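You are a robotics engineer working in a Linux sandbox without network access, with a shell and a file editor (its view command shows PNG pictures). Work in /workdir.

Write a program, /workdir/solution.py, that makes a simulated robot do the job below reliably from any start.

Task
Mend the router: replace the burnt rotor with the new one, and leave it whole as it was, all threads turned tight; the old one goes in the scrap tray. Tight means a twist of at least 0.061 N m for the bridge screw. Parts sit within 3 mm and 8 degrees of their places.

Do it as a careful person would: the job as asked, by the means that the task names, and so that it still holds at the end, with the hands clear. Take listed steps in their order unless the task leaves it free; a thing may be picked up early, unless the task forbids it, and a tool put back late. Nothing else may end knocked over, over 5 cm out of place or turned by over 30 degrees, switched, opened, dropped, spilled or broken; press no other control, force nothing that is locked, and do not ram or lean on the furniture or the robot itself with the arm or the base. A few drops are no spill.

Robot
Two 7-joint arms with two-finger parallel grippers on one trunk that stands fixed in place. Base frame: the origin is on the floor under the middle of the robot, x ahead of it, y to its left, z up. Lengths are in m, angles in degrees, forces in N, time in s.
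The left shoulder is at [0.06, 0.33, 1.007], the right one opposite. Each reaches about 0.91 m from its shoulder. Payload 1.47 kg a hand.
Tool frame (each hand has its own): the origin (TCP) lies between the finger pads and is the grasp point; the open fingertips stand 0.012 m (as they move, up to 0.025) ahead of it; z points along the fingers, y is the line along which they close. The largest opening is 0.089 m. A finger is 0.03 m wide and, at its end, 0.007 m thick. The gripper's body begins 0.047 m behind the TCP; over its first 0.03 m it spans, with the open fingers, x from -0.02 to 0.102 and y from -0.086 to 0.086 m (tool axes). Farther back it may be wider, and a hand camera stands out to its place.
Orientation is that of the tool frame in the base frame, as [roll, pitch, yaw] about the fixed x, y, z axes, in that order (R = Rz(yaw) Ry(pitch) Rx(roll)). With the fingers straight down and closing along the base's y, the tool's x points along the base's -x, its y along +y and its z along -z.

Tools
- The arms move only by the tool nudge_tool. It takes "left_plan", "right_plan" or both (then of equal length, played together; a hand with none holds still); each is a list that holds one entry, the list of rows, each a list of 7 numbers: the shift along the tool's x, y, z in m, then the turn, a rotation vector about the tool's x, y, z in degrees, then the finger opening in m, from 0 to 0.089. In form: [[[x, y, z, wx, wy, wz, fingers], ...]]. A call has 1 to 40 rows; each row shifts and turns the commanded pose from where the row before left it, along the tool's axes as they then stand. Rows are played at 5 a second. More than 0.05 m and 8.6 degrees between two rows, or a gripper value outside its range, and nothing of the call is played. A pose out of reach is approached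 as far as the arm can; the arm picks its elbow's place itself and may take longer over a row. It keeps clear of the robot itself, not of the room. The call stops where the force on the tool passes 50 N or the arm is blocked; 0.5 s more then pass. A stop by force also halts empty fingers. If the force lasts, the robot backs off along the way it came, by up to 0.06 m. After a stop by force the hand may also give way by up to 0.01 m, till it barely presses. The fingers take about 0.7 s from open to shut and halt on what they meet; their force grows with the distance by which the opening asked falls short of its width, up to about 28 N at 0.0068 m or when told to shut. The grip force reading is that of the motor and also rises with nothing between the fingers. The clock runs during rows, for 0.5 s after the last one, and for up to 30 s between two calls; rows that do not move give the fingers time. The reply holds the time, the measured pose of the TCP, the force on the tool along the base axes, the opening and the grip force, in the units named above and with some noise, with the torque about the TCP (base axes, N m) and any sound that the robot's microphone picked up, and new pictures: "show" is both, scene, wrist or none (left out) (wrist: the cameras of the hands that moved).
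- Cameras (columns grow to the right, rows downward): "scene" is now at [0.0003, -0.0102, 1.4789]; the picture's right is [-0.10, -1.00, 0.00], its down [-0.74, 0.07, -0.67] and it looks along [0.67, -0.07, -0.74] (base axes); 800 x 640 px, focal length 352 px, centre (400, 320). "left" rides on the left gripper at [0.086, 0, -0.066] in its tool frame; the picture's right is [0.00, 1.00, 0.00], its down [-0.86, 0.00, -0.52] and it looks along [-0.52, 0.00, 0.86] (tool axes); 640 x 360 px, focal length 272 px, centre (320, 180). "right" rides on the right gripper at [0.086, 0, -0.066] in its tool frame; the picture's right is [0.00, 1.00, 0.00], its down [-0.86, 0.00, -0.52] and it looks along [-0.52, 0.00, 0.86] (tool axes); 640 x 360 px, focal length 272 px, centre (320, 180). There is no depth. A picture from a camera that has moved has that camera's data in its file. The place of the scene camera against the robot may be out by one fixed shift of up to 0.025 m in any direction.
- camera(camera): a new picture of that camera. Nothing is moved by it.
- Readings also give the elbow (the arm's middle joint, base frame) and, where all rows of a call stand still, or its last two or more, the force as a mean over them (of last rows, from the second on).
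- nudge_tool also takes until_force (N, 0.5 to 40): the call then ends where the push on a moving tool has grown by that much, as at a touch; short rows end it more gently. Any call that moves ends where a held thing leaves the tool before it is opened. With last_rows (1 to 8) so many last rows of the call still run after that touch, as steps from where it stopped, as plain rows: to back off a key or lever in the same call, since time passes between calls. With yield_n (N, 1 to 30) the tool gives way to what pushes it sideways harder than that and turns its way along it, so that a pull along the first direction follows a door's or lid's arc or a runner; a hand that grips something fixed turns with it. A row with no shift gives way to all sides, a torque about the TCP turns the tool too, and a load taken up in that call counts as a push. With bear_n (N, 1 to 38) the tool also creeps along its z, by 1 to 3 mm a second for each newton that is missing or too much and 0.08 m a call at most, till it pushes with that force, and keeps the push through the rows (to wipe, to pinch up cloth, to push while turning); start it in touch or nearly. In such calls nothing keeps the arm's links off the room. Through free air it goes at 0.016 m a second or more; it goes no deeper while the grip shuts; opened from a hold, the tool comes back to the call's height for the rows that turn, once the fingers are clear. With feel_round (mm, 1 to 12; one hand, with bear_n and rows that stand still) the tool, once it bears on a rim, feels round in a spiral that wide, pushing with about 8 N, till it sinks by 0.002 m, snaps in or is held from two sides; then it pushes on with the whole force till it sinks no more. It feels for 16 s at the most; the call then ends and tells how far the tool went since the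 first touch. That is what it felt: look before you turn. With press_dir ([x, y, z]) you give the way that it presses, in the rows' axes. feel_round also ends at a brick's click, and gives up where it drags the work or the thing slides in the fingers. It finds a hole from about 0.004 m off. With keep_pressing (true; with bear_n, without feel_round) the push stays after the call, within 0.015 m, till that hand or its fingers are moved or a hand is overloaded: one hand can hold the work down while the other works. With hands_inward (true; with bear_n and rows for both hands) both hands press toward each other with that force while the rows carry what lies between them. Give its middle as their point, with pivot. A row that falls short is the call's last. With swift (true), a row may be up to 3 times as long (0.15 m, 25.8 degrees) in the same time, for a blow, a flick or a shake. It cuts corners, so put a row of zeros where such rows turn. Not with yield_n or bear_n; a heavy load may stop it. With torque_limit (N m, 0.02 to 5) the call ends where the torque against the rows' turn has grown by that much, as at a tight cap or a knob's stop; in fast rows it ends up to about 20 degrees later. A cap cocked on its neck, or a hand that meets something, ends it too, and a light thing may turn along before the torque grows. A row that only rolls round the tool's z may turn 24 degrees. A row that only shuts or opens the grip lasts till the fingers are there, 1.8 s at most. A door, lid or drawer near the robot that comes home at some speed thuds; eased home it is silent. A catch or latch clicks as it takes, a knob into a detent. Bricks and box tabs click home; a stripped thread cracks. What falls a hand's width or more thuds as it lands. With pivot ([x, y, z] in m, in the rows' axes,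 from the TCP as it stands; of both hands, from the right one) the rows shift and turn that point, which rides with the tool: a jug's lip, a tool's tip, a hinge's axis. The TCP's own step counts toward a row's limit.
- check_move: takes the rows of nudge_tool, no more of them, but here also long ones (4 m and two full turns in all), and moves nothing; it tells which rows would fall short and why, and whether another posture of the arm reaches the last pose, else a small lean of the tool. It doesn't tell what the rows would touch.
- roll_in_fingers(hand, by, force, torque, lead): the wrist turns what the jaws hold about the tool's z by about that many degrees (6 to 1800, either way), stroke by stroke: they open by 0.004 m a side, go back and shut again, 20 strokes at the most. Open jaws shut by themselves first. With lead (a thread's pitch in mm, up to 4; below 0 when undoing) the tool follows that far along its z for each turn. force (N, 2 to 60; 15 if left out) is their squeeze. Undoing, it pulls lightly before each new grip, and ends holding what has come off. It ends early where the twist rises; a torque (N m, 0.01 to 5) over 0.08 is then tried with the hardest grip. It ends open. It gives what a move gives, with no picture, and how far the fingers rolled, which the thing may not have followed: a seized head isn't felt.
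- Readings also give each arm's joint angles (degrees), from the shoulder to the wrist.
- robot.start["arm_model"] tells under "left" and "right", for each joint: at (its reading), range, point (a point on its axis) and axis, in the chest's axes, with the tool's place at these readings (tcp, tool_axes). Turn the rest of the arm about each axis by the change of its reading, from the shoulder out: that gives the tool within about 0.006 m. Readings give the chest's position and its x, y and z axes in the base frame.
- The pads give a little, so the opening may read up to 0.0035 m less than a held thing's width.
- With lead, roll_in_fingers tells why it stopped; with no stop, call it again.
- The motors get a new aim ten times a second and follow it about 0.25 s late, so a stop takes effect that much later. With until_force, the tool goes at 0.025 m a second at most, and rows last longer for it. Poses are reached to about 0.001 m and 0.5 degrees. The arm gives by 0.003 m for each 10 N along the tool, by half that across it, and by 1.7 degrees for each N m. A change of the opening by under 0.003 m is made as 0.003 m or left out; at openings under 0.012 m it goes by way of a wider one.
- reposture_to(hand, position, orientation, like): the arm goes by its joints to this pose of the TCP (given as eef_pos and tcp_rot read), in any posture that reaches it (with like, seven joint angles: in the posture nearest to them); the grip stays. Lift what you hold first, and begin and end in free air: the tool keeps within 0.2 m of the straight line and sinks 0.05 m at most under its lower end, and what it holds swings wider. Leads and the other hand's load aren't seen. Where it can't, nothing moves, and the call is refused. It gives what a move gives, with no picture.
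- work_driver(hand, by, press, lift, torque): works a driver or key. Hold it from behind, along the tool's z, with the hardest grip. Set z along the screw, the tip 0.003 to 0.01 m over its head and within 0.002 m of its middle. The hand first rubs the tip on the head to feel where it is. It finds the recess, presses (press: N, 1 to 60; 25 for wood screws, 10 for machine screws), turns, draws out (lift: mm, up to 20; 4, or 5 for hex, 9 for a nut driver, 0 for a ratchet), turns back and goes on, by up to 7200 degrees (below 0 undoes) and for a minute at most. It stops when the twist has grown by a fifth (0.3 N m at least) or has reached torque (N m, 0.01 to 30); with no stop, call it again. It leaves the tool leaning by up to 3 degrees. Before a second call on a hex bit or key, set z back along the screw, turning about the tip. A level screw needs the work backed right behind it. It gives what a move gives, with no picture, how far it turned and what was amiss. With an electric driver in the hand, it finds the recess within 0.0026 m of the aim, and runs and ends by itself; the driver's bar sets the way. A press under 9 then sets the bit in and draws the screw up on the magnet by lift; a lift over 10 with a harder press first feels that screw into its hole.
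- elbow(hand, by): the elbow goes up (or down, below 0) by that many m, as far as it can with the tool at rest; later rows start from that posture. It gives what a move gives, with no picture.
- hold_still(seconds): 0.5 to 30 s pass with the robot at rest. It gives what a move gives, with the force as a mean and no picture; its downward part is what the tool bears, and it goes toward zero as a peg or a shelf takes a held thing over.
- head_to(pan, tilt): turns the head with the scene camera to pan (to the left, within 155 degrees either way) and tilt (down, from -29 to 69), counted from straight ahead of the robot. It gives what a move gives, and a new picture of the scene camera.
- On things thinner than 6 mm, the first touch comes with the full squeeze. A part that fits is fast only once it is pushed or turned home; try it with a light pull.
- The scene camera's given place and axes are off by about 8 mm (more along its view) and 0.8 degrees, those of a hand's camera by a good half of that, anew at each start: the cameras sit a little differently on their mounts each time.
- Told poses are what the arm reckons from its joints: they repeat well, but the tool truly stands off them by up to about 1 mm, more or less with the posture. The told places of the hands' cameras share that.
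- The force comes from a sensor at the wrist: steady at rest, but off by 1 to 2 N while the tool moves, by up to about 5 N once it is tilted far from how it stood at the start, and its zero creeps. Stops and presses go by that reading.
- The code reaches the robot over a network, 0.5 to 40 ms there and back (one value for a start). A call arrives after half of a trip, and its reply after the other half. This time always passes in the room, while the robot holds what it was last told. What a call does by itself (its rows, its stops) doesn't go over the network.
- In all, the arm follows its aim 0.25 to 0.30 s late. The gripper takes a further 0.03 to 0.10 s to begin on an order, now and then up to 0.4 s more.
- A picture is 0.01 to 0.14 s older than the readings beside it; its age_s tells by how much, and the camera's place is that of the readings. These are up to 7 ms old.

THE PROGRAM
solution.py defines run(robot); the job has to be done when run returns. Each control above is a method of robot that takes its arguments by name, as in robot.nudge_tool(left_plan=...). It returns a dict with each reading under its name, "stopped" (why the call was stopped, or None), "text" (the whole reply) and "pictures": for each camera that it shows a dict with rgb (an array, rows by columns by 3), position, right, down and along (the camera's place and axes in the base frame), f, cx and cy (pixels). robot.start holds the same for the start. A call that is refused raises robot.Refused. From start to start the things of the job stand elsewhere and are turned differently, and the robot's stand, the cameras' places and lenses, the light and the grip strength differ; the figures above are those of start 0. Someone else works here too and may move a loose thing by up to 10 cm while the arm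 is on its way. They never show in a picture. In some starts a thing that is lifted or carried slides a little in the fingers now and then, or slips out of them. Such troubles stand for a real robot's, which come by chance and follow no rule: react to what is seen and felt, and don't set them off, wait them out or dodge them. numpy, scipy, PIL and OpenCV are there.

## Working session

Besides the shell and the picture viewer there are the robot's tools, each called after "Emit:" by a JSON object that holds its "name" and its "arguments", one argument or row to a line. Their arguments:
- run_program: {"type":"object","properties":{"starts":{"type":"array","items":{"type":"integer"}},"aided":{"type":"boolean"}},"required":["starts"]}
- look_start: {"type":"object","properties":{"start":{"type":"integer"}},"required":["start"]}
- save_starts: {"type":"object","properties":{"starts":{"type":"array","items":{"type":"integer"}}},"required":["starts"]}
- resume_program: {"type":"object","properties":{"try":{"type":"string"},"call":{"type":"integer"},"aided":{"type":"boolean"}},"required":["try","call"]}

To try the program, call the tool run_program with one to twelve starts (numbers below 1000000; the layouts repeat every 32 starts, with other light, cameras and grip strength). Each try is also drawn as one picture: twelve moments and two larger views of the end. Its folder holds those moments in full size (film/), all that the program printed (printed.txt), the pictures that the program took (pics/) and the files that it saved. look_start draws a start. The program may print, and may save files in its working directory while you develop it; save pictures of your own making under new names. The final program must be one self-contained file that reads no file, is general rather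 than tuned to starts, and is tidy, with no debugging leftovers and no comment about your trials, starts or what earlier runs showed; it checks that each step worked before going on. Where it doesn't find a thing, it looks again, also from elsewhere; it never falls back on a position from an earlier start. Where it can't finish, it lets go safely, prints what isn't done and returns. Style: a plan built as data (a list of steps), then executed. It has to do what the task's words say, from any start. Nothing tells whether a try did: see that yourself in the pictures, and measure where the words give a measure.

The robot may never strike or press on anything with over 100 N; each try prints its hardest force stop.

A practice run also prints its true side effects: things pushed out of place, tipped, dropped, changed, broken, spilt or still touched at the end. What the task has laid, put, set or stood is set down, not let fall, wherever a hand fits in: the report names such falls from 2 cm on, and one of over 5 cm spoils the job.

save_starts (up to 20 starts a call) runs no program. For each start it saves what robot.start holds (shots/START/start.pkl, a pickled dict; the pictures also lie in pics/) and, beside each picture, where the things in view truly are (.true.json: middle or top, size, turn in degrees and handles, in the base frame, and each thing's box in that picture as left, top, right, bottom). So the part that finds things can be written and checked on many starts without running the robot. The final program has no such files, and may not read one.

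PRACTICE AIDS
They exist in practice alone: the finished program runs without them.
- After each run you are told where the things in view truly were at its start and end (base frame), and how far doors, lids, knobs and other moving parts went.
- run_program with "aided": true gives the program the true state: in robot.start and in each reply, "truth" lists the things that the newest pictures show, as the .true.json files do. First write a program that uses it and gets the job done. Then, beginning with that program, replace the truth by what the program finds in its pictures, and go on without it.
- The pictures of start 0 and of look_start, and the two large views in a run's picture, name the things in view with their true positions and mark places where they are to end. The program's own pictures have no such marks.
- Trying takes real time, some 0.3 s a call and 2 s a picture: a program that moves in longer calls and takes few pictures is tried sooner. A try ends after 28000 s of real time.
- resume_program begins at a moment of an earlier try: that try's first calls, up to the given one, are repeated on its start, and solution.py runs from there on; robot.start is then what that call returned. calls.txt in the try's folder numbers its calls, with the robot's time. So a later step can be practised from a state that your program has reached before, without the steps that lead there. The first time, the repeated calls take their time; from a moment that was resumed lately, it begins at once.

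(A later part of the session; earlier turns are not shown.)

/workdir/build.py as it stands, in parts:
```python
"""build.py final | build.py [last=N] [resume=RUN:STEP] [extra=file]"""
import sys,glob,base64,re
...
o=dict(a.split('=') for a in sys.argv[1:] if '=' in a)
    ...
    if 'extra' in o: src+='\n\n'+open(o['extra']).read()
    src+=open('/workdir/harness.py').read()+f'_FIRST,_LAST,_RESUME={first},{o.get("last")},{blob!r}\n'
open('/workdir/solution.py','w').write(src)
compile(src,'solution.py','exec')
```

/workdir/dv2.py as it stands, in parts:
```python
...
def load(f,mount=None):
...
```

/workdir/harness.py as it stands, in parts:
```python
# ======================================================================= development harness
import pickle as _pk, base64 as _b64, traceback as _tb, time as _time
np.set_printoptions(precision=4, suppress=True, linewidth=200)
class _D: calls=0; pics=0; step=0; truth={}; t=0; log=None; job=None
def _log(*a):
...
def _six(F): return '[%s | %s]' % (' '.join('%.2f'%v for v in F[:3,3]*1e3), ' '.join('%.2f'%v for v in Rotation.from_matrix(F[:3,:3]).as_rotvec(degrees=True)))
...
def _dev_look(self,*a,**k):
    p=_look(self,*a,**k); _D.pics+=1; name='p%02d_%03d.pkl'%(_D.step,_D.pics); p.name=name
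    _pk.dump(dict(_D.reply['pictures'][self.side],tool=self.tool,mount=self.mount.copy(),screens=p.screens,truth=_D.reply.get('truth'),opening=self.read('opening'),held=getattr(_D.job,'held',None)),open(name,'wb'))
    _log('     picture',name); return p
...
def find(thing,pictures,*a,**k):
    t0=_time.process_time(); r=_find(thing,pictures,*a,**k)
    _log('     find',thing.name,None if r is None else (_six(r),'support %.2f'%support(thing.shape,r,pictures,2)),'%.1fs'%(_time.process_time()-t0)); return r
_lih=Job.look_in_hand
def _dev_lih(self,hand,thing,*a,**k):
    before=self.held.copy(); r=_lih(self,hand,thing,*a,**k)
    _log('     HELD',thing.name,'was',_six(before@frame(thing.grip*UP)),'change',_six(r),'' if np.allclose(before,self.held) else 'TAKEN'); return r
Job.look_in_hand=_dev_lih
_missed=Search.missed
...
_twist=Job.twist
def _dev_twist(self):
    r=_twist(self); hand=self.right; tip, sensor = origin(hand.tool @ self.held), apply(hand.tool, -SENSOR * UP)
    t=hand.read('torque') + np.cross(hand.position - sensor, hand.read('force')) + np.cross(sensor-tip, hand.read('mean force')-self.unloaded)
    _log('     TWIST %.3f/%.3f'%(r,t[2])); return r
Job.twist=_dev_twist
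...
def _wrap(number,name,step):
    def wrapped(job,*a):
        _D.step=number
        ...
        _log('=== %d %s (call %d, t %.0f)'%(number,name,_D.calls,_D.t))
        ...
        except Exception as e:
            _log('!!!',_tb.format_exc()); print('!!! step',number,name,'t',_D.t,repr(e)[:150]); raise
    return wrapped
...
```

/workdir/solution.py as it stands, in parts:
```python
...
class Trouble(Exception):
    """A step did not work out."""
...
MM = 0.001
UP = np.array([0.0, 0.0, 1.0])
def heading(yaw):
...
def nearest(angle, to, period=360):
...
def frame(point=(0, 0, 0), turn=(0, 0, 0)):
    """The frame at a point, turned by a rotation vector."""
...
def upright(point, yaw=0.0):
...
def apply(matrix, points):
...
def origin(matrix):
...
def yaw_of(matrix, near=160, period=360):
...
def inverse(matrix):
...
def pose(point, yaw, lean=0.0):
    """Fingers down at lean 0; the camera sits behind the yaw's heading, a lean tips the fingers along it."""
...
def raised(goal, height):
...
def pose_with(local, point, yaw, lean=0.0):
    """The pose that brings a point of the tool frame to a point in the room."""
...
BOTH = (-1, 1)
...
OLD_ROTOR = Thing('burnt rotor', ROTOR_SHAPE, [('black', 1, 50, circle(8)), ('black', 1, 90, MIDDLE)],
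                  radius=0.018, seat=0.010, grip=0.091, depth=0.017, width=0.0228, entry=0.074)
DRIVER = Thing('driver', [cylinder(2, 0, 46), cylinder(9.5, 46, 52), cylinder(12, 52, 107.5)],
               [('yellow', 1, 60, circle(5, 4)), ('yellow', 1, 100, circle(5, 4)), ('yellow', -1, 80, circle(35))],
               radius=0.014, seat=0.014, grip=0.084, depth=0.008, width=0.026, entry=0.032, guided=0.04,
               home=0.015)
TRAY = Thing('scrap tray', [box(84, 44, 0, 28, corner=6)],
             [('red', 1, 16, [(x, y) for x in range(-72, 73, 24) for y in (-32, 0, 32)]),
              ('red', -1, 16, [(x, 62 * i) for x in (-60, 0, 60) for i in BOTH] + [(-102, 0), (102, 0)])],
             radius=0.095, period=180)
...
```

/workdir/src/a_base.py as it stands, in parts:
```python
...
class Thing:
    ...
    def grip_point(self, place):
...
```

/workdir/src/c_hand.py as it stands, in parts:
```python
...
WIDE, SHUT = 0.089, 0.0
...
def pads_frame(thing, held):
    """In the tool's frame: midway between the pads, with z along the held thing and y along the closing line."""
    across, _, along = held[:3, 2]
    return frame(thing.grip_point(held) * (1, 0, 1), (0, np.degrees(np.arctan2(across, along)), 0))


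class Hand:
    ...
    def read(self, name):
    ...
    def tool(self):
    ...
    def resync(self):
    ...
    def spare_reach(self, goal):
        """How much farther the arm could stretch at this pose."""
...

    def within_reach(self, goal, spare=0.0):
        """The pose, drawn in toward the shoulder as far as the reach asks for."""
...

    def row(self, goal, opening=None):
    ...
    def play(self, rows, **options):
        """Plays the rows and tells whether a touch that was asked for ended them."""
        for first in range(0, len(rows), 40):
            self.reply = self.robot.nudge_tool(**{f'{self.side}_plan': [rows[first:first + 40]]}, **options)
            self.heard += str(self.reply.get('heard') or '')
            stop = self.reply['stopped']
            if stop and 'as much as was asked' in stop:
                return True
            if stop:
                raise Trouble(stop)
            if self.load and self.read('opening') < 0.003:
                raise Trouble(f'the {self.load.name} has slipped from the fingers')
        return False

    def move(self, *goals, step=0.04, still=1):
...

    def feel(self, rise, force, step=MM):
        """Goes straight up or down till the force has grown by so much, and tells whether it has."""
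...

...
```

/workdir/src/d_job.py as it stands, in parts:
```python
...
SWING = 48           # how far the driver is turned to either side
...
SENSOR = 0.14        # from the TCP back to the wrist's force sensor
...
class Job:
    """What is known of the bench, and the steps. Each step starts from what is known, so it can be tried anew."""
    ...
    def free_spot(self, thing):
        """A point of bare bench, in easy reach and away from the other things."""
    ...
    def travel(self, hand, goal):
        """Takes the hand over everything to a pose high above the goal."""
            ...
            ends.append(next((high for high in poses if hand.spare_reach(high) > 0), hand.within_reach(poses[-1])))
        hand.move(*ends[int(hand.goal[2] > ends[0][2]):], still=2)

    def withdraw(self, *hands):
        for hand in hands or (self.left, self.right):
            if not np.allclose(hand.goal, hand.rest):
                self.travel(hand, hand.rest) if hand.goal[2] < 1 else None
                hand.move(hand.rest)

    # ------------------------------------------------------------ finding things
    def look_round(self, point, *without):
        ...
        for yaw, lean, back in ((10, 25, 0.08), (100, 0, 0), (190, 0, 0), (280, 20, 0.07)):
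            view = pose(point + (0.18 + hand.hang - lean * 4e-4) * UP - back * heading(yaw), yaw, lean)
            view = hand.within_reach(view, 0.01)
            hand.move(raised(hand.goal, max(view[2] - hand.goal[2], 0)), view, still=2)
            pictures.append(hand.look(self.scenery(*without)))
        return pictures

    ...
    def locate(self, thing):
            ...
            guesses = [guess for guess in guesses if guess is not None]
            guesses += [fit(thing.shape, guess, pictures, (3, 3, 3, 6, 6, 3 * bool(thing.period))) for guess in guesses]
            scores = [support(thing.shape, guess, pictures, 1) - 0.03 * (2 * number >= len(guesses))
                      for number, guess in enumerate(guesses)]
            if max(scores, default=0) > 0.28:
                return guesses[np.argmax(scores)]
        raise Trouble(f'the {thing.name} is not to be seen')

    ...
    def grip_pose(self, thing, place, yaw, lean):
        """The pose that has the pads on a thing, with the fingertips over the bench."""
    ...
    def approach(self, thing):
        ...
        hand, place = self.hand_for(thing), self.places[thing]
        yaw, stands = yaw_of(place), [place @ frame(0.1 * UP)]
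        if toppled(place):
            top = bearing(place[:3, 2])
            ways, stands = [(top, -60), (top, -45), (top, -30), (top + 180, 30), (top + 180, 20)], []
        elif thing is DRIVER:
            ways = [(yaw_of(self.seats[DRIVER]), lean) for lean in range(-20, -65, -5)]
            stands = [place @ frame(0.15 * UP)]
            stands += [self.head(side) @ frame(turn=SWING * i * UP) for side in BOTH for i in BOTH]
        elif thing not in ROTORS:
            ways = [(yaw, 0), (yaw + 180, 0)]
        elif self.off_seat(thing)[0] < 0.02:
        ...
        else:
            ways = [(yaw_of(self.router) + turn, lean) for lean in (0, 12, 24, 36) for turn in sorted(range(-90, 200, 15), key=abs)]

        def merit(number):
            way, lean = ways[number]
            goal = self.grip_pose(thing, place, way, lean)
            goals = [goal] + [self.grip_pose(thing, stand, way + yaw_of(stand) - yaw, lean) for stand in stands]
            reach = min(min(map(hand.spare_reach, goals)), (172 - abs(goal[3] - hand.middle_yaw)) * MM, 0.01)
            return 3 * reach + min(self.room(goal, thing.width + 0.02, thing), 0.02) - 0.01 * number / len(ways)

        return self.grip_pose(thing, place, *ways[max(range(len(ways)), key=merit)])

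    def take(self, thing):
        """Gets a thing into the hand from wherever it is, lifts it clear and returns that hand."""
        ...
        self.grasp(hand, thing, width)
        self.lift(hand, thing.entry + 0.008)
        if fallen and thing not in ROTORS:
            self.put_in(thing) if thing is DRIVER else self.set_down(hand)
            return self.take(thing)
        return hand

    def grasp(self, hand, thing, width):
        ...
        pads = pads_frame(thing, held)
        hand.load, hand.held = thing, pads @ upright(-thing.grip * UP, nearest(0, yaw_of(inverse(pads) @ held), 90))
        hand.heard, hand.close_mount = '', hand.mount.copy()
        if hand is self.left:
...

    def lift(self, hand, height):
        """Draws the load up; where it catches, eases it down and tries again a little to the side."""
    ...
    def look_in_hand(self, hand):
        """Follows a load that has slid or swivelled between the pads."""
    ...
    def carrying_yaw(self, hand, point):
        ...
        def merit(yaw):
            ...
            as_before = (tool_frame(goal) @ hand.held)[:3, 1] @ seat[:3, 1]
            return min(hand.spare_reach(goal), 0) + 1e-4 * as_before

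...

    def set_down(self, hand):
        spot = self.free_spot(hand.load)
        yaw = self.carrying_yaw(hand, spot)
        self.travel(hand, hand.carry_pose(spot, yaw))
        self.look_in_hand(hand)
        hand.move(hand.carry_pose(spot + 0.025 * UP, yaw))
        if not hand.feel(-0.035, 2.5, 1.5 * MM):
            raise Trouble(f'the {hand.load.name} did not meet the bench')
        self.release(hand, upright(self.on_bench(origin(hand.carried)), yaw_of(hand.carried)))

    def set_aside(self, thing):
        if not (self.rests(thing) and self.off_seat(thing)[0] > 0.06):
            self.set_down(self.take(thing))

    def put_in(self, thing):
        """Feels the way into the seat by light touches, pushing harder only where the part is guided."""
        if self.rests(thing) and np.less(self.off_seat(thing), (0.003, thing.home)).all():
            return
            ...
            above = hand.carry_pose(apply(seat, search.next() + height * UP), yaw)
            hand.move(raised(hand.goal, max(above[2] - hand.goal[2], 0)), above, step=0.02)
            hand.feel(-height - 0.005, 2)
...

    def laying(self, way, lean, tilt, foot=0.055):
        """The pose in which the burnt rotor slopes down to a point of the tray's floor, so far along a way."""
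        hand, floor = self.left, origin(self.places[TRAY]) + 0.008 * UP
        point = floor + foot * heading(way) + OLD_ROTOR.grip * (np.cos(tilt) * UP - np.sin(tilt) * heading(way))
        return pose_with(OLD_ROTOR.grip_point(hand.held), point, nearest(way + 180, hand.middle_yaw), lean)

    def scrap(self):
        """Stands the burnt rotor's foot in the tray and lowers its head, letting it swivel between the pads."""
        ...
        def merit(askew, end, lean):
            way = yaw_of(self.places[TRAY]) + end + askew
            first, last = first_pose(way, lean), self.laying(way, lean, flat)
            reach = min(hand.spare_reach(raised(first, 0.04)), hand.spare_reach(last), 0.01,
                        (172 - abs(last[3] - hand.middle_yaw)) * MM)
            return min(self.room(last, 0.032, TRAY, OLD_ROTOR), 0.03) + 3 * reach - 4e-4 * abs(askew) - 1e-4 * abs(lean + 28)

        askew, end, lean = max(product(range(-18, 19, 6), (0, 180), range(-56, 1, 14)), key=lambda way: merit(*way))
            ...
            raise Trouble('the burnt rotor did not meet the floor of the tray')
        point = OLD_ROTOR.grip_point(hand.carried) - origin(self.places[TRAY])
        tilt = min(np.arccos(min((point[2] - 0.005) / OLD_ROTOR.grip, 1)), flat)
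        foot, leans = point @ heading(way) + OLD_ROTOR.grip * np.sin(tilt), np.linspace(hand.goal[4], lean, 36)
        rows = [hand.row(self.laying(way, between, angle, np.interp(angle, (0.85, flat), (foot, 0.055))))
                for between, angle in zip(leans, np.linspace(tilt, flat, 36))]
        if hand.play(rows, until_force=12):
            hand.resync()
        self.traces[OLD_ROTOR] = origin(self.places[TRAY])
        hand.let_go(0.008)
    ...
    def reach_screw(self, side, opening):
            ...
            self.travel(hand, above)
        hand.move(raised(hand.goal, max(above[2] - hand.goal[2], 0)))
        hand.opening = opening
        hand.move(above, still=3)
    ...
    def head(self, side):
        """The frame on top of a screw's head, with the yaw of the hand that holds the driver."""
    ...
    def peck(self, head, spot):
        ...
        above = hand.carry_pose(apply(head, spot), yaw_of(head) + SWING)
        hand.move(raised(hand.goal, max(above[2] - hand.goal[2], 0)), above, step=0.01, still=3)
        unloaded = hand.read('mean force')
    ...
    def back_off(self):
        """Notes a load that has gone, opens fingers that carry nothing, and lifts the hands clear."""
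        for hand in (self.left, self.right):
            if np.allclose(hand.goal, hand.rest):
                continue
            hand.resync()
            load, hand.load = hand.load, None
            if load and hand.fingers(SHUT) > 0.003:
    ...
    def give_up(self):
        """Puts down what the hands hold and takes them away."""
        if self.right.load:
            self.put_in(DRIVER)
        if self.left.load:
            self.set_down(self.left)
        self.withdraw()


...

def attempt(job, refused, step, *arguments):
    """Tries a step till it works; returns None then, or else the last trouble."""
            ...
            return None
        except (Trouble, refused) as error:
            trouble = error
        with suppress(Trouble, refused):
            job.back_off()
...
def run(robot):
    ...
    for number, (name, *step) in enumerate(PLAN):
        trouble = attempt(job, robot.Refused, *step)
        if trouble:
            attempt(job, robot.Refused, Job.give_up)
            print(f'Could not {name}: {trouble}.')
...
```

```bash
cd /workdir && python - <<'EOF'
def sub(p,pairs):
    s=open(p).read()
    for a,b in pairs:
        assert s.count(a)==1,(p,a,s.count(a))
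        s=s.replace(a,b)
    open(p,'w').write(s)
sub('src/c_hand.py',[
('''    across, _, along = held[:3, 2]
    return frame(thing.grip_point(held) * (1, 0, 1), (0, np.degrees(np.arctan2(across, along)), 0))
''','''    foot, axis = origin(held), held[:3, 2]
    middle = foot + axis * (axis @ (thing.depth * UP - foot))
    return frame(middle * (1, 0, 1), (0, np.degrees(np.arctan2(axis[0], axis[2])), 0))
'''),
('''            self.reply = self.robot.nudge_tool(**{f'{self.side}_plan': [rows[first:first + 40]]}, **options)
            self.heard += str(self.reply.get('heard') or '')
            stop = self.reply['stopped']
''','''            try:
                self.reply = self.robot.nudge_tool(**{f'{self.side}_plan': [rows[first:first + 40]]}, **options)
                stop = self.reply['stopped']
            except self.robot.Refused as refusal:
                stop = f'refused: {refusal}'
            self.heard += str(self.reply.get('heard') or '')
'''),
('''            if stop:
                raise Trouble(stop)
''','''            if stop:
                self.resync()
                raise Trouble(stop)
'''),
('''    def feel(self, rise''','''    def settle(self):
        """At rest in free air, the readings take out what error has crept into the aim."""
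        self.aim[:3, 3] += 0.3 * (self.position - origin(self.aim))

    def rise_to(self, goal):
        """The pose straight over the present one that is at least as high as the goal."""
        return self.within_reach(raised(self.goal, max(goal[2] - self.goal[2], 0)))

    def feel(self, rise'''),
])
sub('src/d_job.py',[
('''still=2)

    def withdraw''','''still=2)
        hand.settle()

    def withdraw'''),
('''                self.travel(hand, hand.rest) if hand.goal[2] < 1 else None
                hand.move(hand.rest)
''','''                hand.move(hand.rise_to(raised(hand.rest, -0.1)), hand.rest)
'''),
('''            view = pose(point + (0.18 + hand.hang - lean * 4e-4) * UP - back * heading(yaw), yaw, lean)
            view = hand.within_reach(view, 0.01)
            hand.move(raised(hand.goal, max(view[2] - hand.goal[2], 0)), view, still=2)
''','''            view = hand.within_reach(pose(point + (0.175 + hand.hang) * UP - back * heading(yaw), yaw, lean), 0.01)
            hand.move(hand.rise_to(view), view, still=2)
'''),
('''            guesses += [fit(thing.shape, guess, pictures, (3, 3, 3, 6, 6, 3 * bool(thing.period))) for guess in guesses]
            scores = [support(thing.shape, guess, pictures, 1) - 0.03 * (2 * number >= len(guesses))
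                      for number, guess in enumerate(guesses)]
            if max(scores, default=0) > 0.28:
                return guesses[np.argmax(scores)]
''','''            askew = [fit(thing.shape, guess, pictures, (3, 3, 3, 6, 6, thing.period / 60)) for guess in guesses]
            scores = [support(thing.shape, place, pictures, 1) - doubt
                      for places, doubt in ((guesses, 0), (askew, 0.03)) for place in places]
            if max(scores, default=0) > 0.25:
                return (guesses + askew)[np.argmax(scores)]
'''),
('''        yaw, stands = yaw_of(place), [place @ frame(0.1 * UP)]
''','''        stands = [(place, 0), (frame(0.12 * UP) @ place, 0)]      # where it is to be reached, and at what turn
'''),
('''            ways, stands = [(top, -60), (top, -45), (top, -30), (top + 180, 30), (top + 180, 20)], []
''','''            ways = [(top, -60), (top, -45), (top, -30), (top + 180, 30), (top + 180, 20)]
'''),
('''            stands = [place @ frame(0.15 * UP)]
            stands += [self.head(side) @ frame(turn=SWING * i * UP) for side in BOTH for i in BOTH]
''','''            stands += [(self.head(side), SWING * i) for side in BOTH for i in BOTH]
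'''),
("ways = [(yaw, 0), (yaw + 180, 0)]","ways = [(yaw_of(place), 0), (yaw_of(place) + 180, 0)]"),
('''            ways = [(yaw_of(self.router) + turn, lean) for lean in (0, 12, 24, 36) for turn in sorted(range(-90, 200, 15), key=abs)]
''','''            turns = sorted(range(-90, 200, 15), key=abs)
            ways = [(yaw_of(self.router) + turn, lean) for lean in (0, 12, 24, 36) for turn in turns]
'''),
('''            way, lean = ways[number]
            goal = self.grip_pose(thing, place, way, lean)
            goals = [goal] + [self.grip_pose(thing, stand, way + yaw_of(stand) - yaw, lean) for stand in stands]
            reach = min(min(map(hand.spare_reach, goals)), (172 - abs(goal[3] - hand.middle_yaw)) * MM, 0.01)
            return 3 * reach + min(self.room(goal, thing.width + 0.02, thing), 0.02) - 0.01 * number / len(ways)
''','''            yaw, lean = ways[number]
            goals = [self.grip_pose(thing, stand, yaw + turn, lean) for stand, turn in stands]
            return hand.ease(goals) + min(self.room(goals[0], thing.width + 0.02, thing), 0.025) - 0.015 * number / len(ways)
'''),
("self.lift(hand, thing.entry + 0.008)","self.lift(hand, max(thing.entry + 0.008, 0.05))"),
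('''            self.put_in(thing) if thing is DRIVER else self.set_down(hand)
''','''            self.put_down(hand)
'''),
('''        hand.load, hand.held = thing, pads @ upright(-thing.grip * UP, nearest(0, yaw_of(inverse(pads) @ held), 90))
''','''        local = inverse(pads) @ held
        hand.load, hand.held = thing, pads @ upright(origin(local) * UP, nearest(0, yaw_of(local), 90))
'''),
('''    def set_down(self, hand):
        spot = self.free_spot(hand.load)
''','''    def put_down(self, hand):
        """Stands the load on the bench, or the driver in its rack."""
        if hand.load is DRIVER:
            return self.put_in(DRIVER)
        spot = self.free_spot(hand.load)
'''),
("self.set_down(self.take(thing))","self.put_down(self.take(thing))"),
("            hand.move(raised(hand.goal, max(above[2] - hand.goal[2], 0)), above, step=0.02)","            hand.move(hand.rise_to(above), above, step=0.02)"),
("        hand.move(raised(hand.goal, max(above[2] - hand.goal[2], 0)))\n","        hand.move(hand.rise_to(above))\n"),
("        hand.move(raised(hand.goal, max(above[2] - hand.goal[2], 0)), above, step=0.01, still=3)","        hand.move(hand.rise_to(above), above, step=0.01, still=3)"),
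('''    def laying(self, way, lean, tilt, foot=0.055):
        """The pose in which the burnt rotor slopes down to a point of the tray's floor, so far along a way."""
        hand, floor = self.left, origin(self.places[TRAY]) + 0.008 * UP
        point = floor + foot * heading(way) + OLD_ROTOR.grip * (np.cos(tilt) * UP - np.sin(tilt) * heading(way))
        return pose_with(OLD_ROTOR.grip_point(hand.held), point, nearest(way + 180, hand.middle_yaw), lean)

''',''),
('''        self.look_in_hand(hand)

        def first_pose(way, lean):
            tilt = np.clip(hand.upright_lean - lean, 28, 75)
            return self.laying(way, hand.upright_lean - tilt, np.radians(tilt))
''','''        self.look_in_hand(hand)
        pads = origin(pads_frame(OLD_ROTOR, hand.held))
        length = np.linalg.norm(origin(hand.held) - pads)

        def laying(way, lean, tilt, foot=0.055):
            """The pose in which the rotor slopes down to the tray's floor, with its foot so far along a way."""
            point = origin(self.places[TRAY]) + (foot - length * np.sin(tilt)) * heading(way)
            return pose_with(pads, point + (0.008 + length * np.cos(tilt)) * UP, nearest(way + 180, hand.middle_yaw), lean)

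        def first_pose(way, lean):
            tilt = np.clip(hand.upright_lean - lean, 28, 75)
            return laying(way, hand.upright_lean - tilt, np.radians(tilt))
'''),
('''            first, last = first_pose(way, lean), self.laying(way, lean, flat)
            reach = min(hand.spare_reach(raised(first, 0.04)), hand.spare_reach(last), 0.01,
                        (172 - abs(last[3] - hand.middle_yaw)) * MM)
            return min(self.room(last, 0.032, TRAY, OLD_ROTOR), 0.03) + 3 * reach - 4e-4 * abs(askew) - 1e-4 * abs(lean + 28)
''','''            first, last = first_pose(way, lean), laying(way, lean, flat)
            room = min(self.room(goal, 0.032, TRAY, OLD_ROTOR) for goal in (first, last))
            return hand.ease([raised(first, 0.04), last]) + min(room, 0.03) - 4e-4 * abs(askew) - 1e-4 * abs(lean + 28)
'''),
('''        point = OLD_ROTOR.grip_point(hand.carried) - origin(self.places[TRAY])
        tilt = min(np.arccos(min((point[2] - 0.005) / OLD_ROTOR.grip, 1)), flat)
        foot, leans = point @ heading(way) + OLD_ROTOR.grip * np.sin(tilt), np.linspace(hand.goal[4], lean, 36)
        rows = [hand.row(self.laying(way,''','''        point = apply(hand.tool, pads) - origin(self.places[TRAY])
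        tilt = min(np.arccos(min((point[2] - 0.005) / length, 1)), flat)
        foot, leans = point @ heading(way) + length * np.sin(tilt), np.linspace(hand.goal[4], lean, 36)
        rows = [hand.row(laying(way,'''),
('''            hand.resync()
            load, hand.load''','''            load, hand.load'''),
('''        if self.right.load:
            self.put_in(DRIVER)
        if self.left.load:
            self.set_down(self.left)
        self.withdraw()
''','''        for hand in (self.left, self.right):
            if hand.load:
                self.put_down(hand)
        self.withdraw()
'''),
("def attempt(job, refused, step, *arguments):","def attempt(job, step, *arguments):"),
("except (Trouble, refused) as error:","except Trouble as error:"),
("suppress(Trouble, refused)","suppress(Trouble)"),
("attempt(job, robot.Refused, *step)","attempt(job, *step)"),
("attempt(job, robot.Refused, Job.give_up)","attempt(job, Job.give_up)"),
('''            return min(hand.spare_reach(goal), 0) + 1e-4 * as_before''','''            return hand.ease([goal]) + 1e-3 * as_before'''),
])
sub('src/c_hand.py',[
('''    def within_reach(''','''    def ease(self, goals):
        """Zero for poses well within the arm's reach and the wrist's turn, and less the more they strain it."""
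        spares = [min(self.spare_reach(goal), (172 - abs(goal[3] - self.middle_yaw)) * MM) for goal in goals]
        return 3 * min(min(spares) - 0.01, 0)

    def within_reach('''),
])
sub('harness.py',[
("held=getattr(_D.job,'held',None))","held=self.held if self.load else None,load=self.load and self.load.name,close=self.close_mount.copy())"),
('''def _dev_lih(self,hand,thing,*a,**k):
    before=self.held.copy(); r=_lih(self,hand,thing,*a,**k)
    _log('     HELD',thing.name,'was',_six(before@frame(thing.grip*UP)),'change',_six(r),'' if np.allclose(before,self.held) else 'TAKEN'); return r
''','''def _dev_lih(self,hand):
    before=hand.held.copy(); _D.fit=None; _lih(self,hand); g=frame(hand.load.grip*UP)
    if _D.fit is not None: _log('     HELD',hand.load.name,'change',_six(inverse(hand.tool@before@g)@_D.fit@g),'' if np.allclose(before,hand.held) else 'TAKEN')
_fit=fit
def fit(*a,**k):
    _D.fit=_fit(*a,**k); return _D.fit
_support=support
def support(*a,**k):
    r=_support(*a,**k); who=sys._getframe(1).f_code.co_name
    if who in('release','locate','look_in_hand'): _log('     support',who,'%.2f'%r,_six(a[1]) if who=='locate' else '')
    return r
_gap=Job.head_gap
def _dev_gap(self,side):
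    r=_gap(self,side); _log('     GAP %.2f'%(r*1e3)); return r
Job.head_gap=_dev_gap
_lift=Job.lift
_D.lifts={}
def _dev_lift(self,hand,height):
    name=hand.load.name; n=_D.lifts[name]=_D.lifts.get(name,0)+1
    _log('     GRASP',name,_six(hand.held),'mount',_six(inverse(hand.mount)@hand.close_mount))
    h=_DROPS.get('%s:%d'%(name.split()[0],n))
    if h:
        _lift(self,hand,h*MM); _log('     INJECTED DROP'); print('injected',name)
        hand.play([hand.row(hand.goal,min(hand.read('opening')+0.016,WIDE)) for _ in range(4)]+[hand.row(hand.goal,SHUT) for _ in range(6)])
    else: _lift(self,hand,height)
Job.lift=_dev_lift
'''),
('''    r=_twist(self); hand=self.right; tip, sensor = origin(hand.tool @ self.held), apply(hand.tool, -SENSOR * UP)
    t=hand.read('torque') + np.cross(hand.position - sensor, hand.read('force')) + np.cross(sensor-tip, hand.read('mean force')-self.unloaded)
    _log('     TWIST %.3f/%.3f'%(r,t[2])); return r''','''    r=_twist(self); _log('     TWIST %.3f'%r); return r'''),
("import pickle as _pk,","import sys, pickle as _pk,"),
("_log('!!!',_tb.format_exc()); print('!!! step',number,name,'t',_D.t,repr(e)[:150]); raise","_log('!!!',repr(e) if isinstance(e,Trouble) else _tb.format_exc()); print('! %d t%.0f'%(number,_D.t),str(e)[:70]); raise"),
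("'support %.2f'%support(","'support %.2f'%_support("),
])
sub('build.py',[("""{blob!r}\\n'""","""{blob!r}\\n'+'_DROPS=%r\\n'%{k.rsplit(':',1)[0]:float(k.rsplit(':',1)[1]) for k in o.get('drop','').split(',') if k}""")])
EOF
python build.py && python -m pyflakes solution.py 2>/dev/null | head; awk 'length>125' src/*.py | wc -l
```

```text
2
```

Emit:
{"name": "run_program", "arguments": {
  "starts": [36,45,48,50],
  "aided": true
}}

```text
start 36: the program ran to its end; ended at 1886 s after 1071 calls; force stops 0; side effects: none; picture: runs/038_start36/film.png
truly, at the start (base frame, m): new rotor middle [0.699, 0.368, 0.8], turned -123.0 degrees; router cap middle [0.699, 0.144, 0.856], turned -81.0 degrees; scrap tray inside top [0.621, -0.109, 0.744], turned -71.0 degrees
truly, at the end (base frame, m): new rotor middle [0.699, 0.144, 0.81], turned 57.0 degrees; brush ring middle [0.699, 0.145, 0.835], turned -81.0 degrees; bearing bridge middle [0.699, 0.144, 0.858], turned -81.0 degrees; bridge screw middle [0.695, 0.167, 0.854], turned 71.0 degrees; bridge screw middle [0.702, 0.121, 0.854], turned 19.0 degrees; router cap middle [0.712, -0.004, 0.778], turned 113.0 degrees; burnt rotor middle [0.622, -0.105, 0.762], turned 20.0 degrees; scrap tray inside top [0.621, -0.109, 0.744], turned -71.0 degrees; large carton middle [0.161, -0.714, 0.768], turned -81.0 degrees
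! 2 t70 stopped in row 4 (left hand): the held thing left the tool; the comman
! 2 t84 stopped in row 3 (left hand): the held thing left the tool; the comman
! 6 t410 the bridge does not come free
! 11 t625 the bridge has gone
! 17 t1184 the cap does not go in
! 17 t1285 the cap does not go in
! 17 t1386 the cap does not go in
! 17 t1486 the cap does not go in
! 17 t1589 the cap does not go in
! 17 t1691 the cap does not go in
! 17 t1792 the cap does not go in
! 17 t1878 the cap did not stay where it was put
Could not put the cap on: the cap did not stay where it was put.
Not done: put the cap on; press the cap home; take the hands away
end: t 1886.5 calls 1071 pictures 282

start 45: the program ran to its end; ended at 1174 s after 394 calls; force stops 0; side effects: none; picture: runs/038_start45/film.png
truly, at the start (base frame, m): new rotor middle [0.553, 0.067, 0.8], turned -163.0 degrees; router cap middle [0.649, -0.006, 0.856], turned -81.0 degrees; scrap tray inside top [0.571, -0.226, 0.744], turned -108.0 degrees; scrap tray middle [0.571, -0.226, 0.754], turned -108.0 degrees
truly, at the end (base frame, m): router cap middle [0.649, -0.006, 0.857], turned -81.0 degrees; burnt rotor middle [0.573, -0.223, 0.761], turned 166.0 degrees; scrap tray inside top [0.571, -0.226, 0.744], turned -108.0 degrees
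! 4 t211 stopped in row 3 (left hand): the held thing left the tool; the comman
! 6 t379 the left hand fell short of its goal
! 6 t383 stopped in row 4 (left hand): the held thing left the tool; the comman
! 13 t790 stopped in row 3 (left hand): the held thing left the tool; the comman
The router is mended.
end: t 1174.1 calls 394 pictures 48

start 48: the program ran to its end; ended at 967 s after 291 calls; force stops 0; side effects: none; picture: runs/038_start48/film.png
truly, at the start (base frame, m): new rotor middle [0.775, 0.088, 0.8], turned -48.0 degrees; router cap middle [0.649, 0.044, 0.856], turned -81.0 degrees; scrap tray inside top [0.549, -0.183, 0.744], turned -72.0 degrees; scrap tray middle [0.549, -0.183, 0.754], turned -72.0 degrees
truly, at the end (base frame, m): new rotor middle [0.648, 0.044, 0.81], turned -63.0 degrees; brush ring middle [0.649, 0.044, 0.835], turned -81.0 degrees; bearing bridge middle [0.648, 0.044, 0.858], turned -80.0 degrees; bridge screw middle [0.645, 0.067, 0.854], turned 142.0 degrees; router cap middle [0.504, 0.12, 0.778], turned -81.0 degrees; burnt rotor middle [0.55, -0.178, 0.762], turned -164.0 degrees; scrap tray inside top [0.549, -0.183, 0.744], turned -72.0 degrees
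! 13 t727 stopped in row 3 (left hand): the held thing left the tool; the comman
! 14 t881 stopped in row 5 (right hand): the held thing left the tool; the comma
! 14 t938 the right hand fell short of its goal
! 14 t942 the right hand fell short of its goal
! 14 t945 the right hand fell short of its goal
! 14 t948 the right hand fell short of its goal
! 14 t951 the right hand fell short of its goal
! 14 t954 the right hand fell short of its goal
! 14 t957 the right hand fell short of its goal
Could not tighten the first screw: the right hand fell short of its goal.
Not done: tighten the first screw; tighten the second screw; put the driver back; put the cap on; press the cap home; take the hands away
end: t 967.0 calls 291 pictures 39

start 50: the program ran to its end; ended at 1428 s after 631 calls; force stops 0; side effects: none; picture: runs/038_start50/film.png
truly, at the start (base frame, m): new rotor middle [0.537, 0.064, 0.8], turned 91.0 degrees; router cap middle [0.599, -0.006, 0.856], turned -81.0 degrees; scrap tray inside top [0.486, -0.323, 0.744], turned -75.0 degrees; scrap tray middle [0.486, -0.323, 0.754], turned -75.0 degrees; hex screwdriver middle [0.682, -0.216, 0.808], turned -81.0 degrees
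truly, at the end (base frame, m): router cap middle [0.599, -0.006, 0.856], turned 18.0 degrees; burnt rotor middle [0.486, -0.319, 0.761], turned -165.0 degrees; scrap tray inside top [0.486, -0.323, 0.744], turned -75.0 degrees; scrap tray middle [0.486, -0.323, 0.754], turned -75.0 degrees
! 17 t1029 the cap has gone
! 17 t1184 the cap does not go in
! 17 t1265 the left hand fell short of its goal
! 17 t1323 the left hand fell short of its goal
The router is mended.
end: t 1428.0 calls 631 pictures 135
```

```bash
cd /workdir && python lg.py 038_start36 2 40 | cut -c1-150; python lg.py 038_start36 6 70 | cut -c1-150
```

```text
=== 2 find the first screw (call 26, t 58)
 27 60.2 travel.move l n9 693.1 177.3 950.3 y99 l0 e [-0.3 0.4 0.3] F [-0.4 0. -0.1] g 0.0836
 28 61.1 reach_screw.move l n2 693.0 176.9 950.1 y99 l0 e [-0.4 0. 0.1] F [-0.2 0. -0.5] g 0.0836
 29 62.7 reach_screw.move l n5 693.1 177.5 902.8 y99 l0 e [-0.3 0.6 -0.3] F [0. 0.3 -0.4] g 0.0163
 30 69.4 straddle.feel l n35 693.5 176.6 884.6 y99 l0 e [0.1 -0.3 5.5] F [0. -0.1 0.6] g 0.0163 31 TOUCH
 31 70.5 feel_screw.move l n5 697.2 176.5 885.1 y69 l0 e [-1.3 0.2 0.] F [-0.3 -0.1 -0.1] g 0.0128 4 the held thing left the tool; the comman
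!!! Trouble('stopped in row 4 the held thing left the tool; the commanded pose is now the measured one')
 32 73.1 back_off.feel l n10 696.8 176.3 925.0 y76 l-0 e [-0.4 -0.2 -0.1] F [0.3 0. -0.6] g 0.0128
=== 2 find the first screw (call 32, t 73)
 33 74.0 reach_screw.move l n2 696.9 176.3 924.7 y76 l-0 e [-0.3 -0.2 -0.4] F [0.2 -0.1 -0.5] g 0.0128
 34 76.0 reach_screw.move l n7 693.0 177.5 903.7 y99 l0 e [-0.4 0.6 0.6] F [0. -0.2 0.1] g 0.016
 35 82.8 straddle.feel l n35 693.7 176.6 884.7 y99 l0 e [0.3 -0.3 5.6] F [-0.2 -0.4 0.7] g 0.0163 31 TOUCH
 36 83.8 feel_screw.move l n5 696.1 176.4 884.9 y69 l0 e [-2.4 0.1 -0.3] F [-0.2 0.3 -0.2] g 0.0133 3 the held thing left the tool; the comman
!!! Trouble('stopped in row 3 the held thing left the tool; the commanded pose is now the measured one')
 37 86.3 back_off.feel l n10 696.4 176.5 925.1 y82 l0 e [0.3 0.1 0.2] F [0. 0.1 -0.7] g 0.0133
=== 2 find the first screw (call 37, t 86)
 38 87.2 reach_screw.move l n2 696.4 176.5 925.0 y82 l0 e [0.3 0.1 0.1] F [0. 0.1 -0.5] g 0.0133
 39 89.0 reach_screw.move l n6 693.1 176.8 903.3 y99 l0 e [-0.3 -0.1 0.2] F [0.2 0. -0.1] g 0.016
 40 95.4 straddle.feel l n35 693.8 177.0 885.2 y99 l0 e [0.4 0.1 6.1] F [-0.5 0.7 0.2] g 0.0163 29 TOUCH
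 41 96.9 feel_screw.move l n5 698.7 176.3 885.0 y69 l0 e [0.2 -0. -0.7] F [0.1 0. 0.1] g 0.0133
 42 98.5 feel_screw.fingers l n4 698.8 176.1 885.2 y69 l0 e [0.3 -0.2 -0.5] F [0.1 -0.1 0.8] g 0.0071
 43 100.0 feel_screw.fingers l n4 698.8 176.1 885.2 y69 l0 e [0.3 -0.2 -0.5] F [-0.2 0.1 -0.2] g 0.0124
 44 102.4 feel_screw.move l n9 688.4 174.9 885.2 y129 l0 e [-0.3 0.1 -0.5] F [-0.3 0.4 -0.2] g 0.0124
 45 103.9 feel_screw.fingers l n4 688.3 174.8 885.4 y129 l0 e [-0.4 0. -0.3] F [-0.8 0. 0.4] g 0.0071
 46 105.5 feel_screw.fingers l n4 688.3 174.8 885.4 y129 l0 e [-0.4 0. -0.3] F [0.1 0.2 0.] g 0.0136
 47 107.8 feel_screw.move l n9 698.2 176.1 885.3 y69 l0 e [-0.3 -0.2 -0.4] F [0. 0.4 -0.2] g 0.0136
 48 109.4 feel_screw.fingers l n4 698.5 175.9 885.8 y69 l0 e [-0. -0.4 0.1] F [1.1 0.1 0.8] g 0.0071
 49 111.0 feel_screw.fingers l n4 698.5 175.9 885.8 y69 l0 e [-0. -0.4 0.1] F [-0.1 0.4 0.1] g 0.0133
 50 113.3 feel_screw.move l n9 688.9 174.9 885.3 y129 l0 e [0.2 0.1 -0.4] F [0.1 0. 0.1] g 0.0133
 51 114.9 feel_screw.fingers l n4 688.7 174.6 885.6 y129 l0 e [0. -0.2 -0.1] F [-1.4 -0.3 0.7] g 0.0071
 52 116.4 feel_screw.fingers l n4 688.7 174.6 885.6 y129 l0 e [0. -0.2 -0.1] F [-0.2 0.1 -0.4] g 0.0133
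=== 6 set the bridge aside (call 97, t 370)
 98 372.2 travel.move l n9 698.6 144.0 950.0 y99 l0 e [-0. 0.1 -0.] F [-0.2 0. 0.] g 0.0435
 99 373.4 take.move l n3 698.2 144.1 915.0 y99 l0 e [-0.4 0.2 -0.] F [-0.2 -0.2 -0.1] g 0.0435
 100 376.5 grasp.feel l n13 698.5 144.3 876.3 y99 l0 e [-0.1 0.4 -0.4] F [-0.6 0. 0.2] g 0.0435
 101 378.3 grasp.fingers l n4 698.5 144.3 876.4 y99 l0 e [-0.1 0.4 -0.3] F [-1.1 -0.3 -0.3] g 0.0236
 T bearing bridge [(0.699, 0.145, 0.858, -81.0, 0)]
 T bridge screw [(0.695, 0.167, 0.859, 167.0, 0), (0.702, 0.121, 0.859, 163.0, 0)]
 T burnt rotor [(0.698, 0.144, 0.81, -81.0, 0)]
 picture p06_010.pkl
 GRASP bridge [0.35 0.00 29.75 | 0.00 179.90 0.00] mount [0.03 0.13 0.08 | -0.00 -0.00 0.00]
 103 379.6 lift.feel l n13 698.3 144.3 881.1 y99 l0 e [-0.3 0.4 -45.6] F [0.1 -0.1 -2.1] g 0.0236 4 TOUCH
 T bearing bridge [(0.698, 0.145, 0.863, -81.0, 0)]
 T burnt rotor [(0.698, 0.144, 0.81, -81.0, 1)]
 MISSED [0.43 0.26 4.45]
 104 380.8 lift.move l n3 698.7 143.3 877.1 y99 l0 e [-0.1 0.1 0.] F [-0.1 -0.1 -0.4] g 0.0236
 T bearing bridge [(0.698, 0.144, 0.859, -81.0, 0)]
 T burnt rotor [(0.698, 0.144, 0.81, -81.0, 0)]
 105 382.1 lift.feel l n13 698.4 143.5 881.0 y99 l0 e [-0.4 0.3 -45.7] F [0.2 -0.4 -2.3] g 0.0236 4 TOUCH
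 T bearing bridge [(0.698, 0.144, 0.863, -81.0, 0)]
 MISSED [-0.37 0.29 4.35]
 106 383.2 lift.move l n3 698.9 142.9 876.9 y99 l0 e [-0.2 0.4 -0.1] F [-0.6 0.3 -0.4] g 0.0236
 T bearing bridge [(0.699, 0.143, 0.859, -81.0, 0)]
 T burnt rotor [(0.699, 0.144, 0.81, -81.0, 0)]
 107 384.5 lift.feel l n13 698.8 142.7 881.3 y99 l0 e [-0.3 0.2 -45.4] F [-0.1 0. -2.1] g 0.0236 4 TOUCH
 T bearing bridge [(0.699, 0.143, 0.863, -81.0, 0)]
 MISSED [-1.23 0.02 4.65]
 108 385.6 lift.move l n3 698.6 144.8 876.7 y99 l0 e [-0.1 -0.3 -0.6] F [-0.9 -0.4 -0.7] g 0.0236
 T bearing bridge [(0.699, 0.145, 0.858, -81.0, 0)]
 T burnt rotor [(0.698, 0.145, 0.81, -81.0, 1)]
 109 386.9 lift.feel l n13 698.6 144.6 881.4 y99 l0 e [-0.1 -0.5 -45.3] F [-0.2 -0.3 -1.7] g 0.0236 4 TOUCH
 T bearing bridge [(0.698, 0.145, 0.863, -81.0, 0)]
 T burnt rotor [(0.698, 0.144, 0.81, -81.0, 1)]
 MISSED [0.68 -0.08 4.75]
 110 388.0 lift.move l n3 698.4 144.8 877.2 y99 l0 e [-0.1 -1. -0.2] F [-0.4 -2.3 0.] g 0.0236
 T bearing bridge [(0.698, 0.145, 0.859, -81.0, 0)]
 111 389.2 lift.feel l n13 698.4 144.8 881.4 y99 l0 e [-0.1 -1. -45.3] F [0. -1.6 -0.6] g 0.0236 3 TOUCH
 T bearing bridge [(0.698, 0.145, 0.863, -81.0, 0)]
 MISSED [0.91 0.08 4.75]
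 112 390.4 lift.move l n3 698.0 144.8 876.8 y99 l0 e [-0.5 -1.5 -0.6] F [0. -2.8 -0.2] g 0.0236
 T bearing bridge [(0.698, 0.145, 0.858, -81.0, 0)]
 113 391.7 lift.feel l n13 698.2 144.6 881.4 y99 l0 e [-0.3 -1.7 -45.3] F [0.3 -2.9 -0.8] g 0.0236 4 TOUCH
 T bearing bridge [(0.698, 0.145, 0.863, -81.0, 0)]
 MISSED [0.74 0.31 4.75]
 114 392.8 lift.move l n3 698.3 144.8 878.3 y99 l0 e [-0.2 -2. 0.9] F [-1.1 -3.9 0.2] g 0.0236
 T bearing bridge [(0.698, 0.145, 0.86, -81.0, 0)]
 115 394.0 lift.feel l n13 698.5 144.9 881.6 y99 l0 e [-0. -1.9 -45.1] F [0.7 -3.1 -1.] g 0.0236 3 TOUCH
 T bearing bridge [(0.699, 0.145, 0.863, -81.0, 0)]
 MISSED [0.99 -0.03 4.95]
 116 395.1 lift.move l n3 698.9 144.9 876.8 y99 l0 e [-0.3 -0. -0.8] F [-2. -1.5 -0.5] g 0.0236
 T bearing bridge [(0.699, 0.145, 0.858, -81.0, 0)]
 T burnt rotor [(0.698, 0.145, 0.81, -81.0, 1)]
 117 396.4 lift.feel l n13 699.1 144.9 881.7 y99 l0 e [-0.1 -0. -45.] F [-1.4 -0.9 -1.4] g 0.0236 4 TOUCH
 T bearing bridge [(0.699, 0.145, 0.863, -81.0, 0)]
 MISSED [0.9 -0.62 5.05]
 118 397.6 lift.move l n3 699.0 144.9 877.5 y99 l0 e [-0.2 0.5 -0.2] F [-1.1 -0.3 -0.9] g 0.0236
 T bearing bridge [(0.699, 0.145, 0.859, -81.0, 0)]
 T burnt rotor [(0.699, 0.144, 0.81, -81.0, 1)]
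 119 398.8 lift.feel l n13 698.9 144.1 881.7 y99 l0 e [-0.3 -0.3 -45.] F [-0.2 -0.3 -1.7] g 0.0236 4 TOUCH
 T bearing bridge [(0.699, 0.144, 0.863, -81.0, 0)]
 T burnt rotor [(0.699, 0.144, 0.81, -81.0, 0)]
 MISSED [0.14 -0.3 5.05]
 120 399.9 lift.move l n3 698.4 144.9 877.7 y99 l0 e [-0.1 -1.8 0.] F [-0.2 -2.6 -0.7] g 0.0236
 T bearing bridge [(0.698, 0.145, 0.859, -81.0, 0)]
 T burnt rotor [(0.698, 0.144, 0.81, -81.0, 1)]
 121 401.2 lift.feel l n13 698.1 144.8 881.6 y99 l0 e [-0.4 -1.9 -45.1] F [0.7 -2.8 -1.] g 0.0236 4 TOUCH
 T bearing bridge [(0.698, 0.145, 0.863, -81.0, 0)]
 MISSED [0.96 0.38 4.95]
 122 402.4 lift.move l n3 698.7 145.0 878.9 y99 l0 e [0.1 -2.2 1.3] F [0.2 -3.6 0.5] g 0.0236
 T bearing bridge [(0.699, 0.145, 0.86, -81.0, 0)]
 123 403.6 lift.feel l n13 698.3 145.0 881.7 y99 l0 e [-0.3 -2.2 -45.] F [0.7 -2.8 -1.1] g 0.0236 4 TOUCH
=== 6 set the bridge aside (call 129, t 412)
 130 416.2 look_round.move l n17 620.0 129.7 954.3 y10 l25 e [0.2 -0.3 -0.3] F [-0.3 -0.9 -0.3] g 0.0411
 picture p06_011.pkl
 132 420.2 look_round.move l n17 699.0 144.2 954.9 y100 l0 e [0.4 0.3 0.2] F [-0.4 -0.5 -0.4] g 0.0411
 picture p06_012.pkl
 134 423.6 look_round.move l n14 698.1 144.0 954.7 y190 l0 e [-0.5 0.1 0.] F [-0.5 -0.4 -0.4] g 0.0411
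 picture p06_013.pkl
 136 427.4 look_round.move l n16 686.7 213.0 954.5 y280 l20 e [0.2 0.1 -0.1] F [-0.6 -0.5 -0.4] g 0.0411
 picture p06_014.pkl
 find bridge ('[877.39 125.38 739.65 | 0.00 0.00 99.98]', 'support 0.23') 3.5s
 find bridge ('[825.41 247.92 747.99 | 51.08 70.00 89.59]', 'support 0.37') 7.5s
 support locate 0.21 [877.39 125.38 739.65 | 0.00 0.00 99.98]
 support locate 0.35 [825.41 247.92 747.99 | 51.08 70.00 89.59]
 support locate 0.50 [698.63 143.91 846.65 | 0.00 0.00 99.03]
 support locate 0.23 [883.43 126.50 736.79 | -4.74 -7.95 97.74]
 support locate 0.57 [823.01 246.91 746.57 | 40.81 55.68 96.59]
 support locate 0.50 [699.08 143.86 845.45 | -1.09 -1.31 99.21]
```

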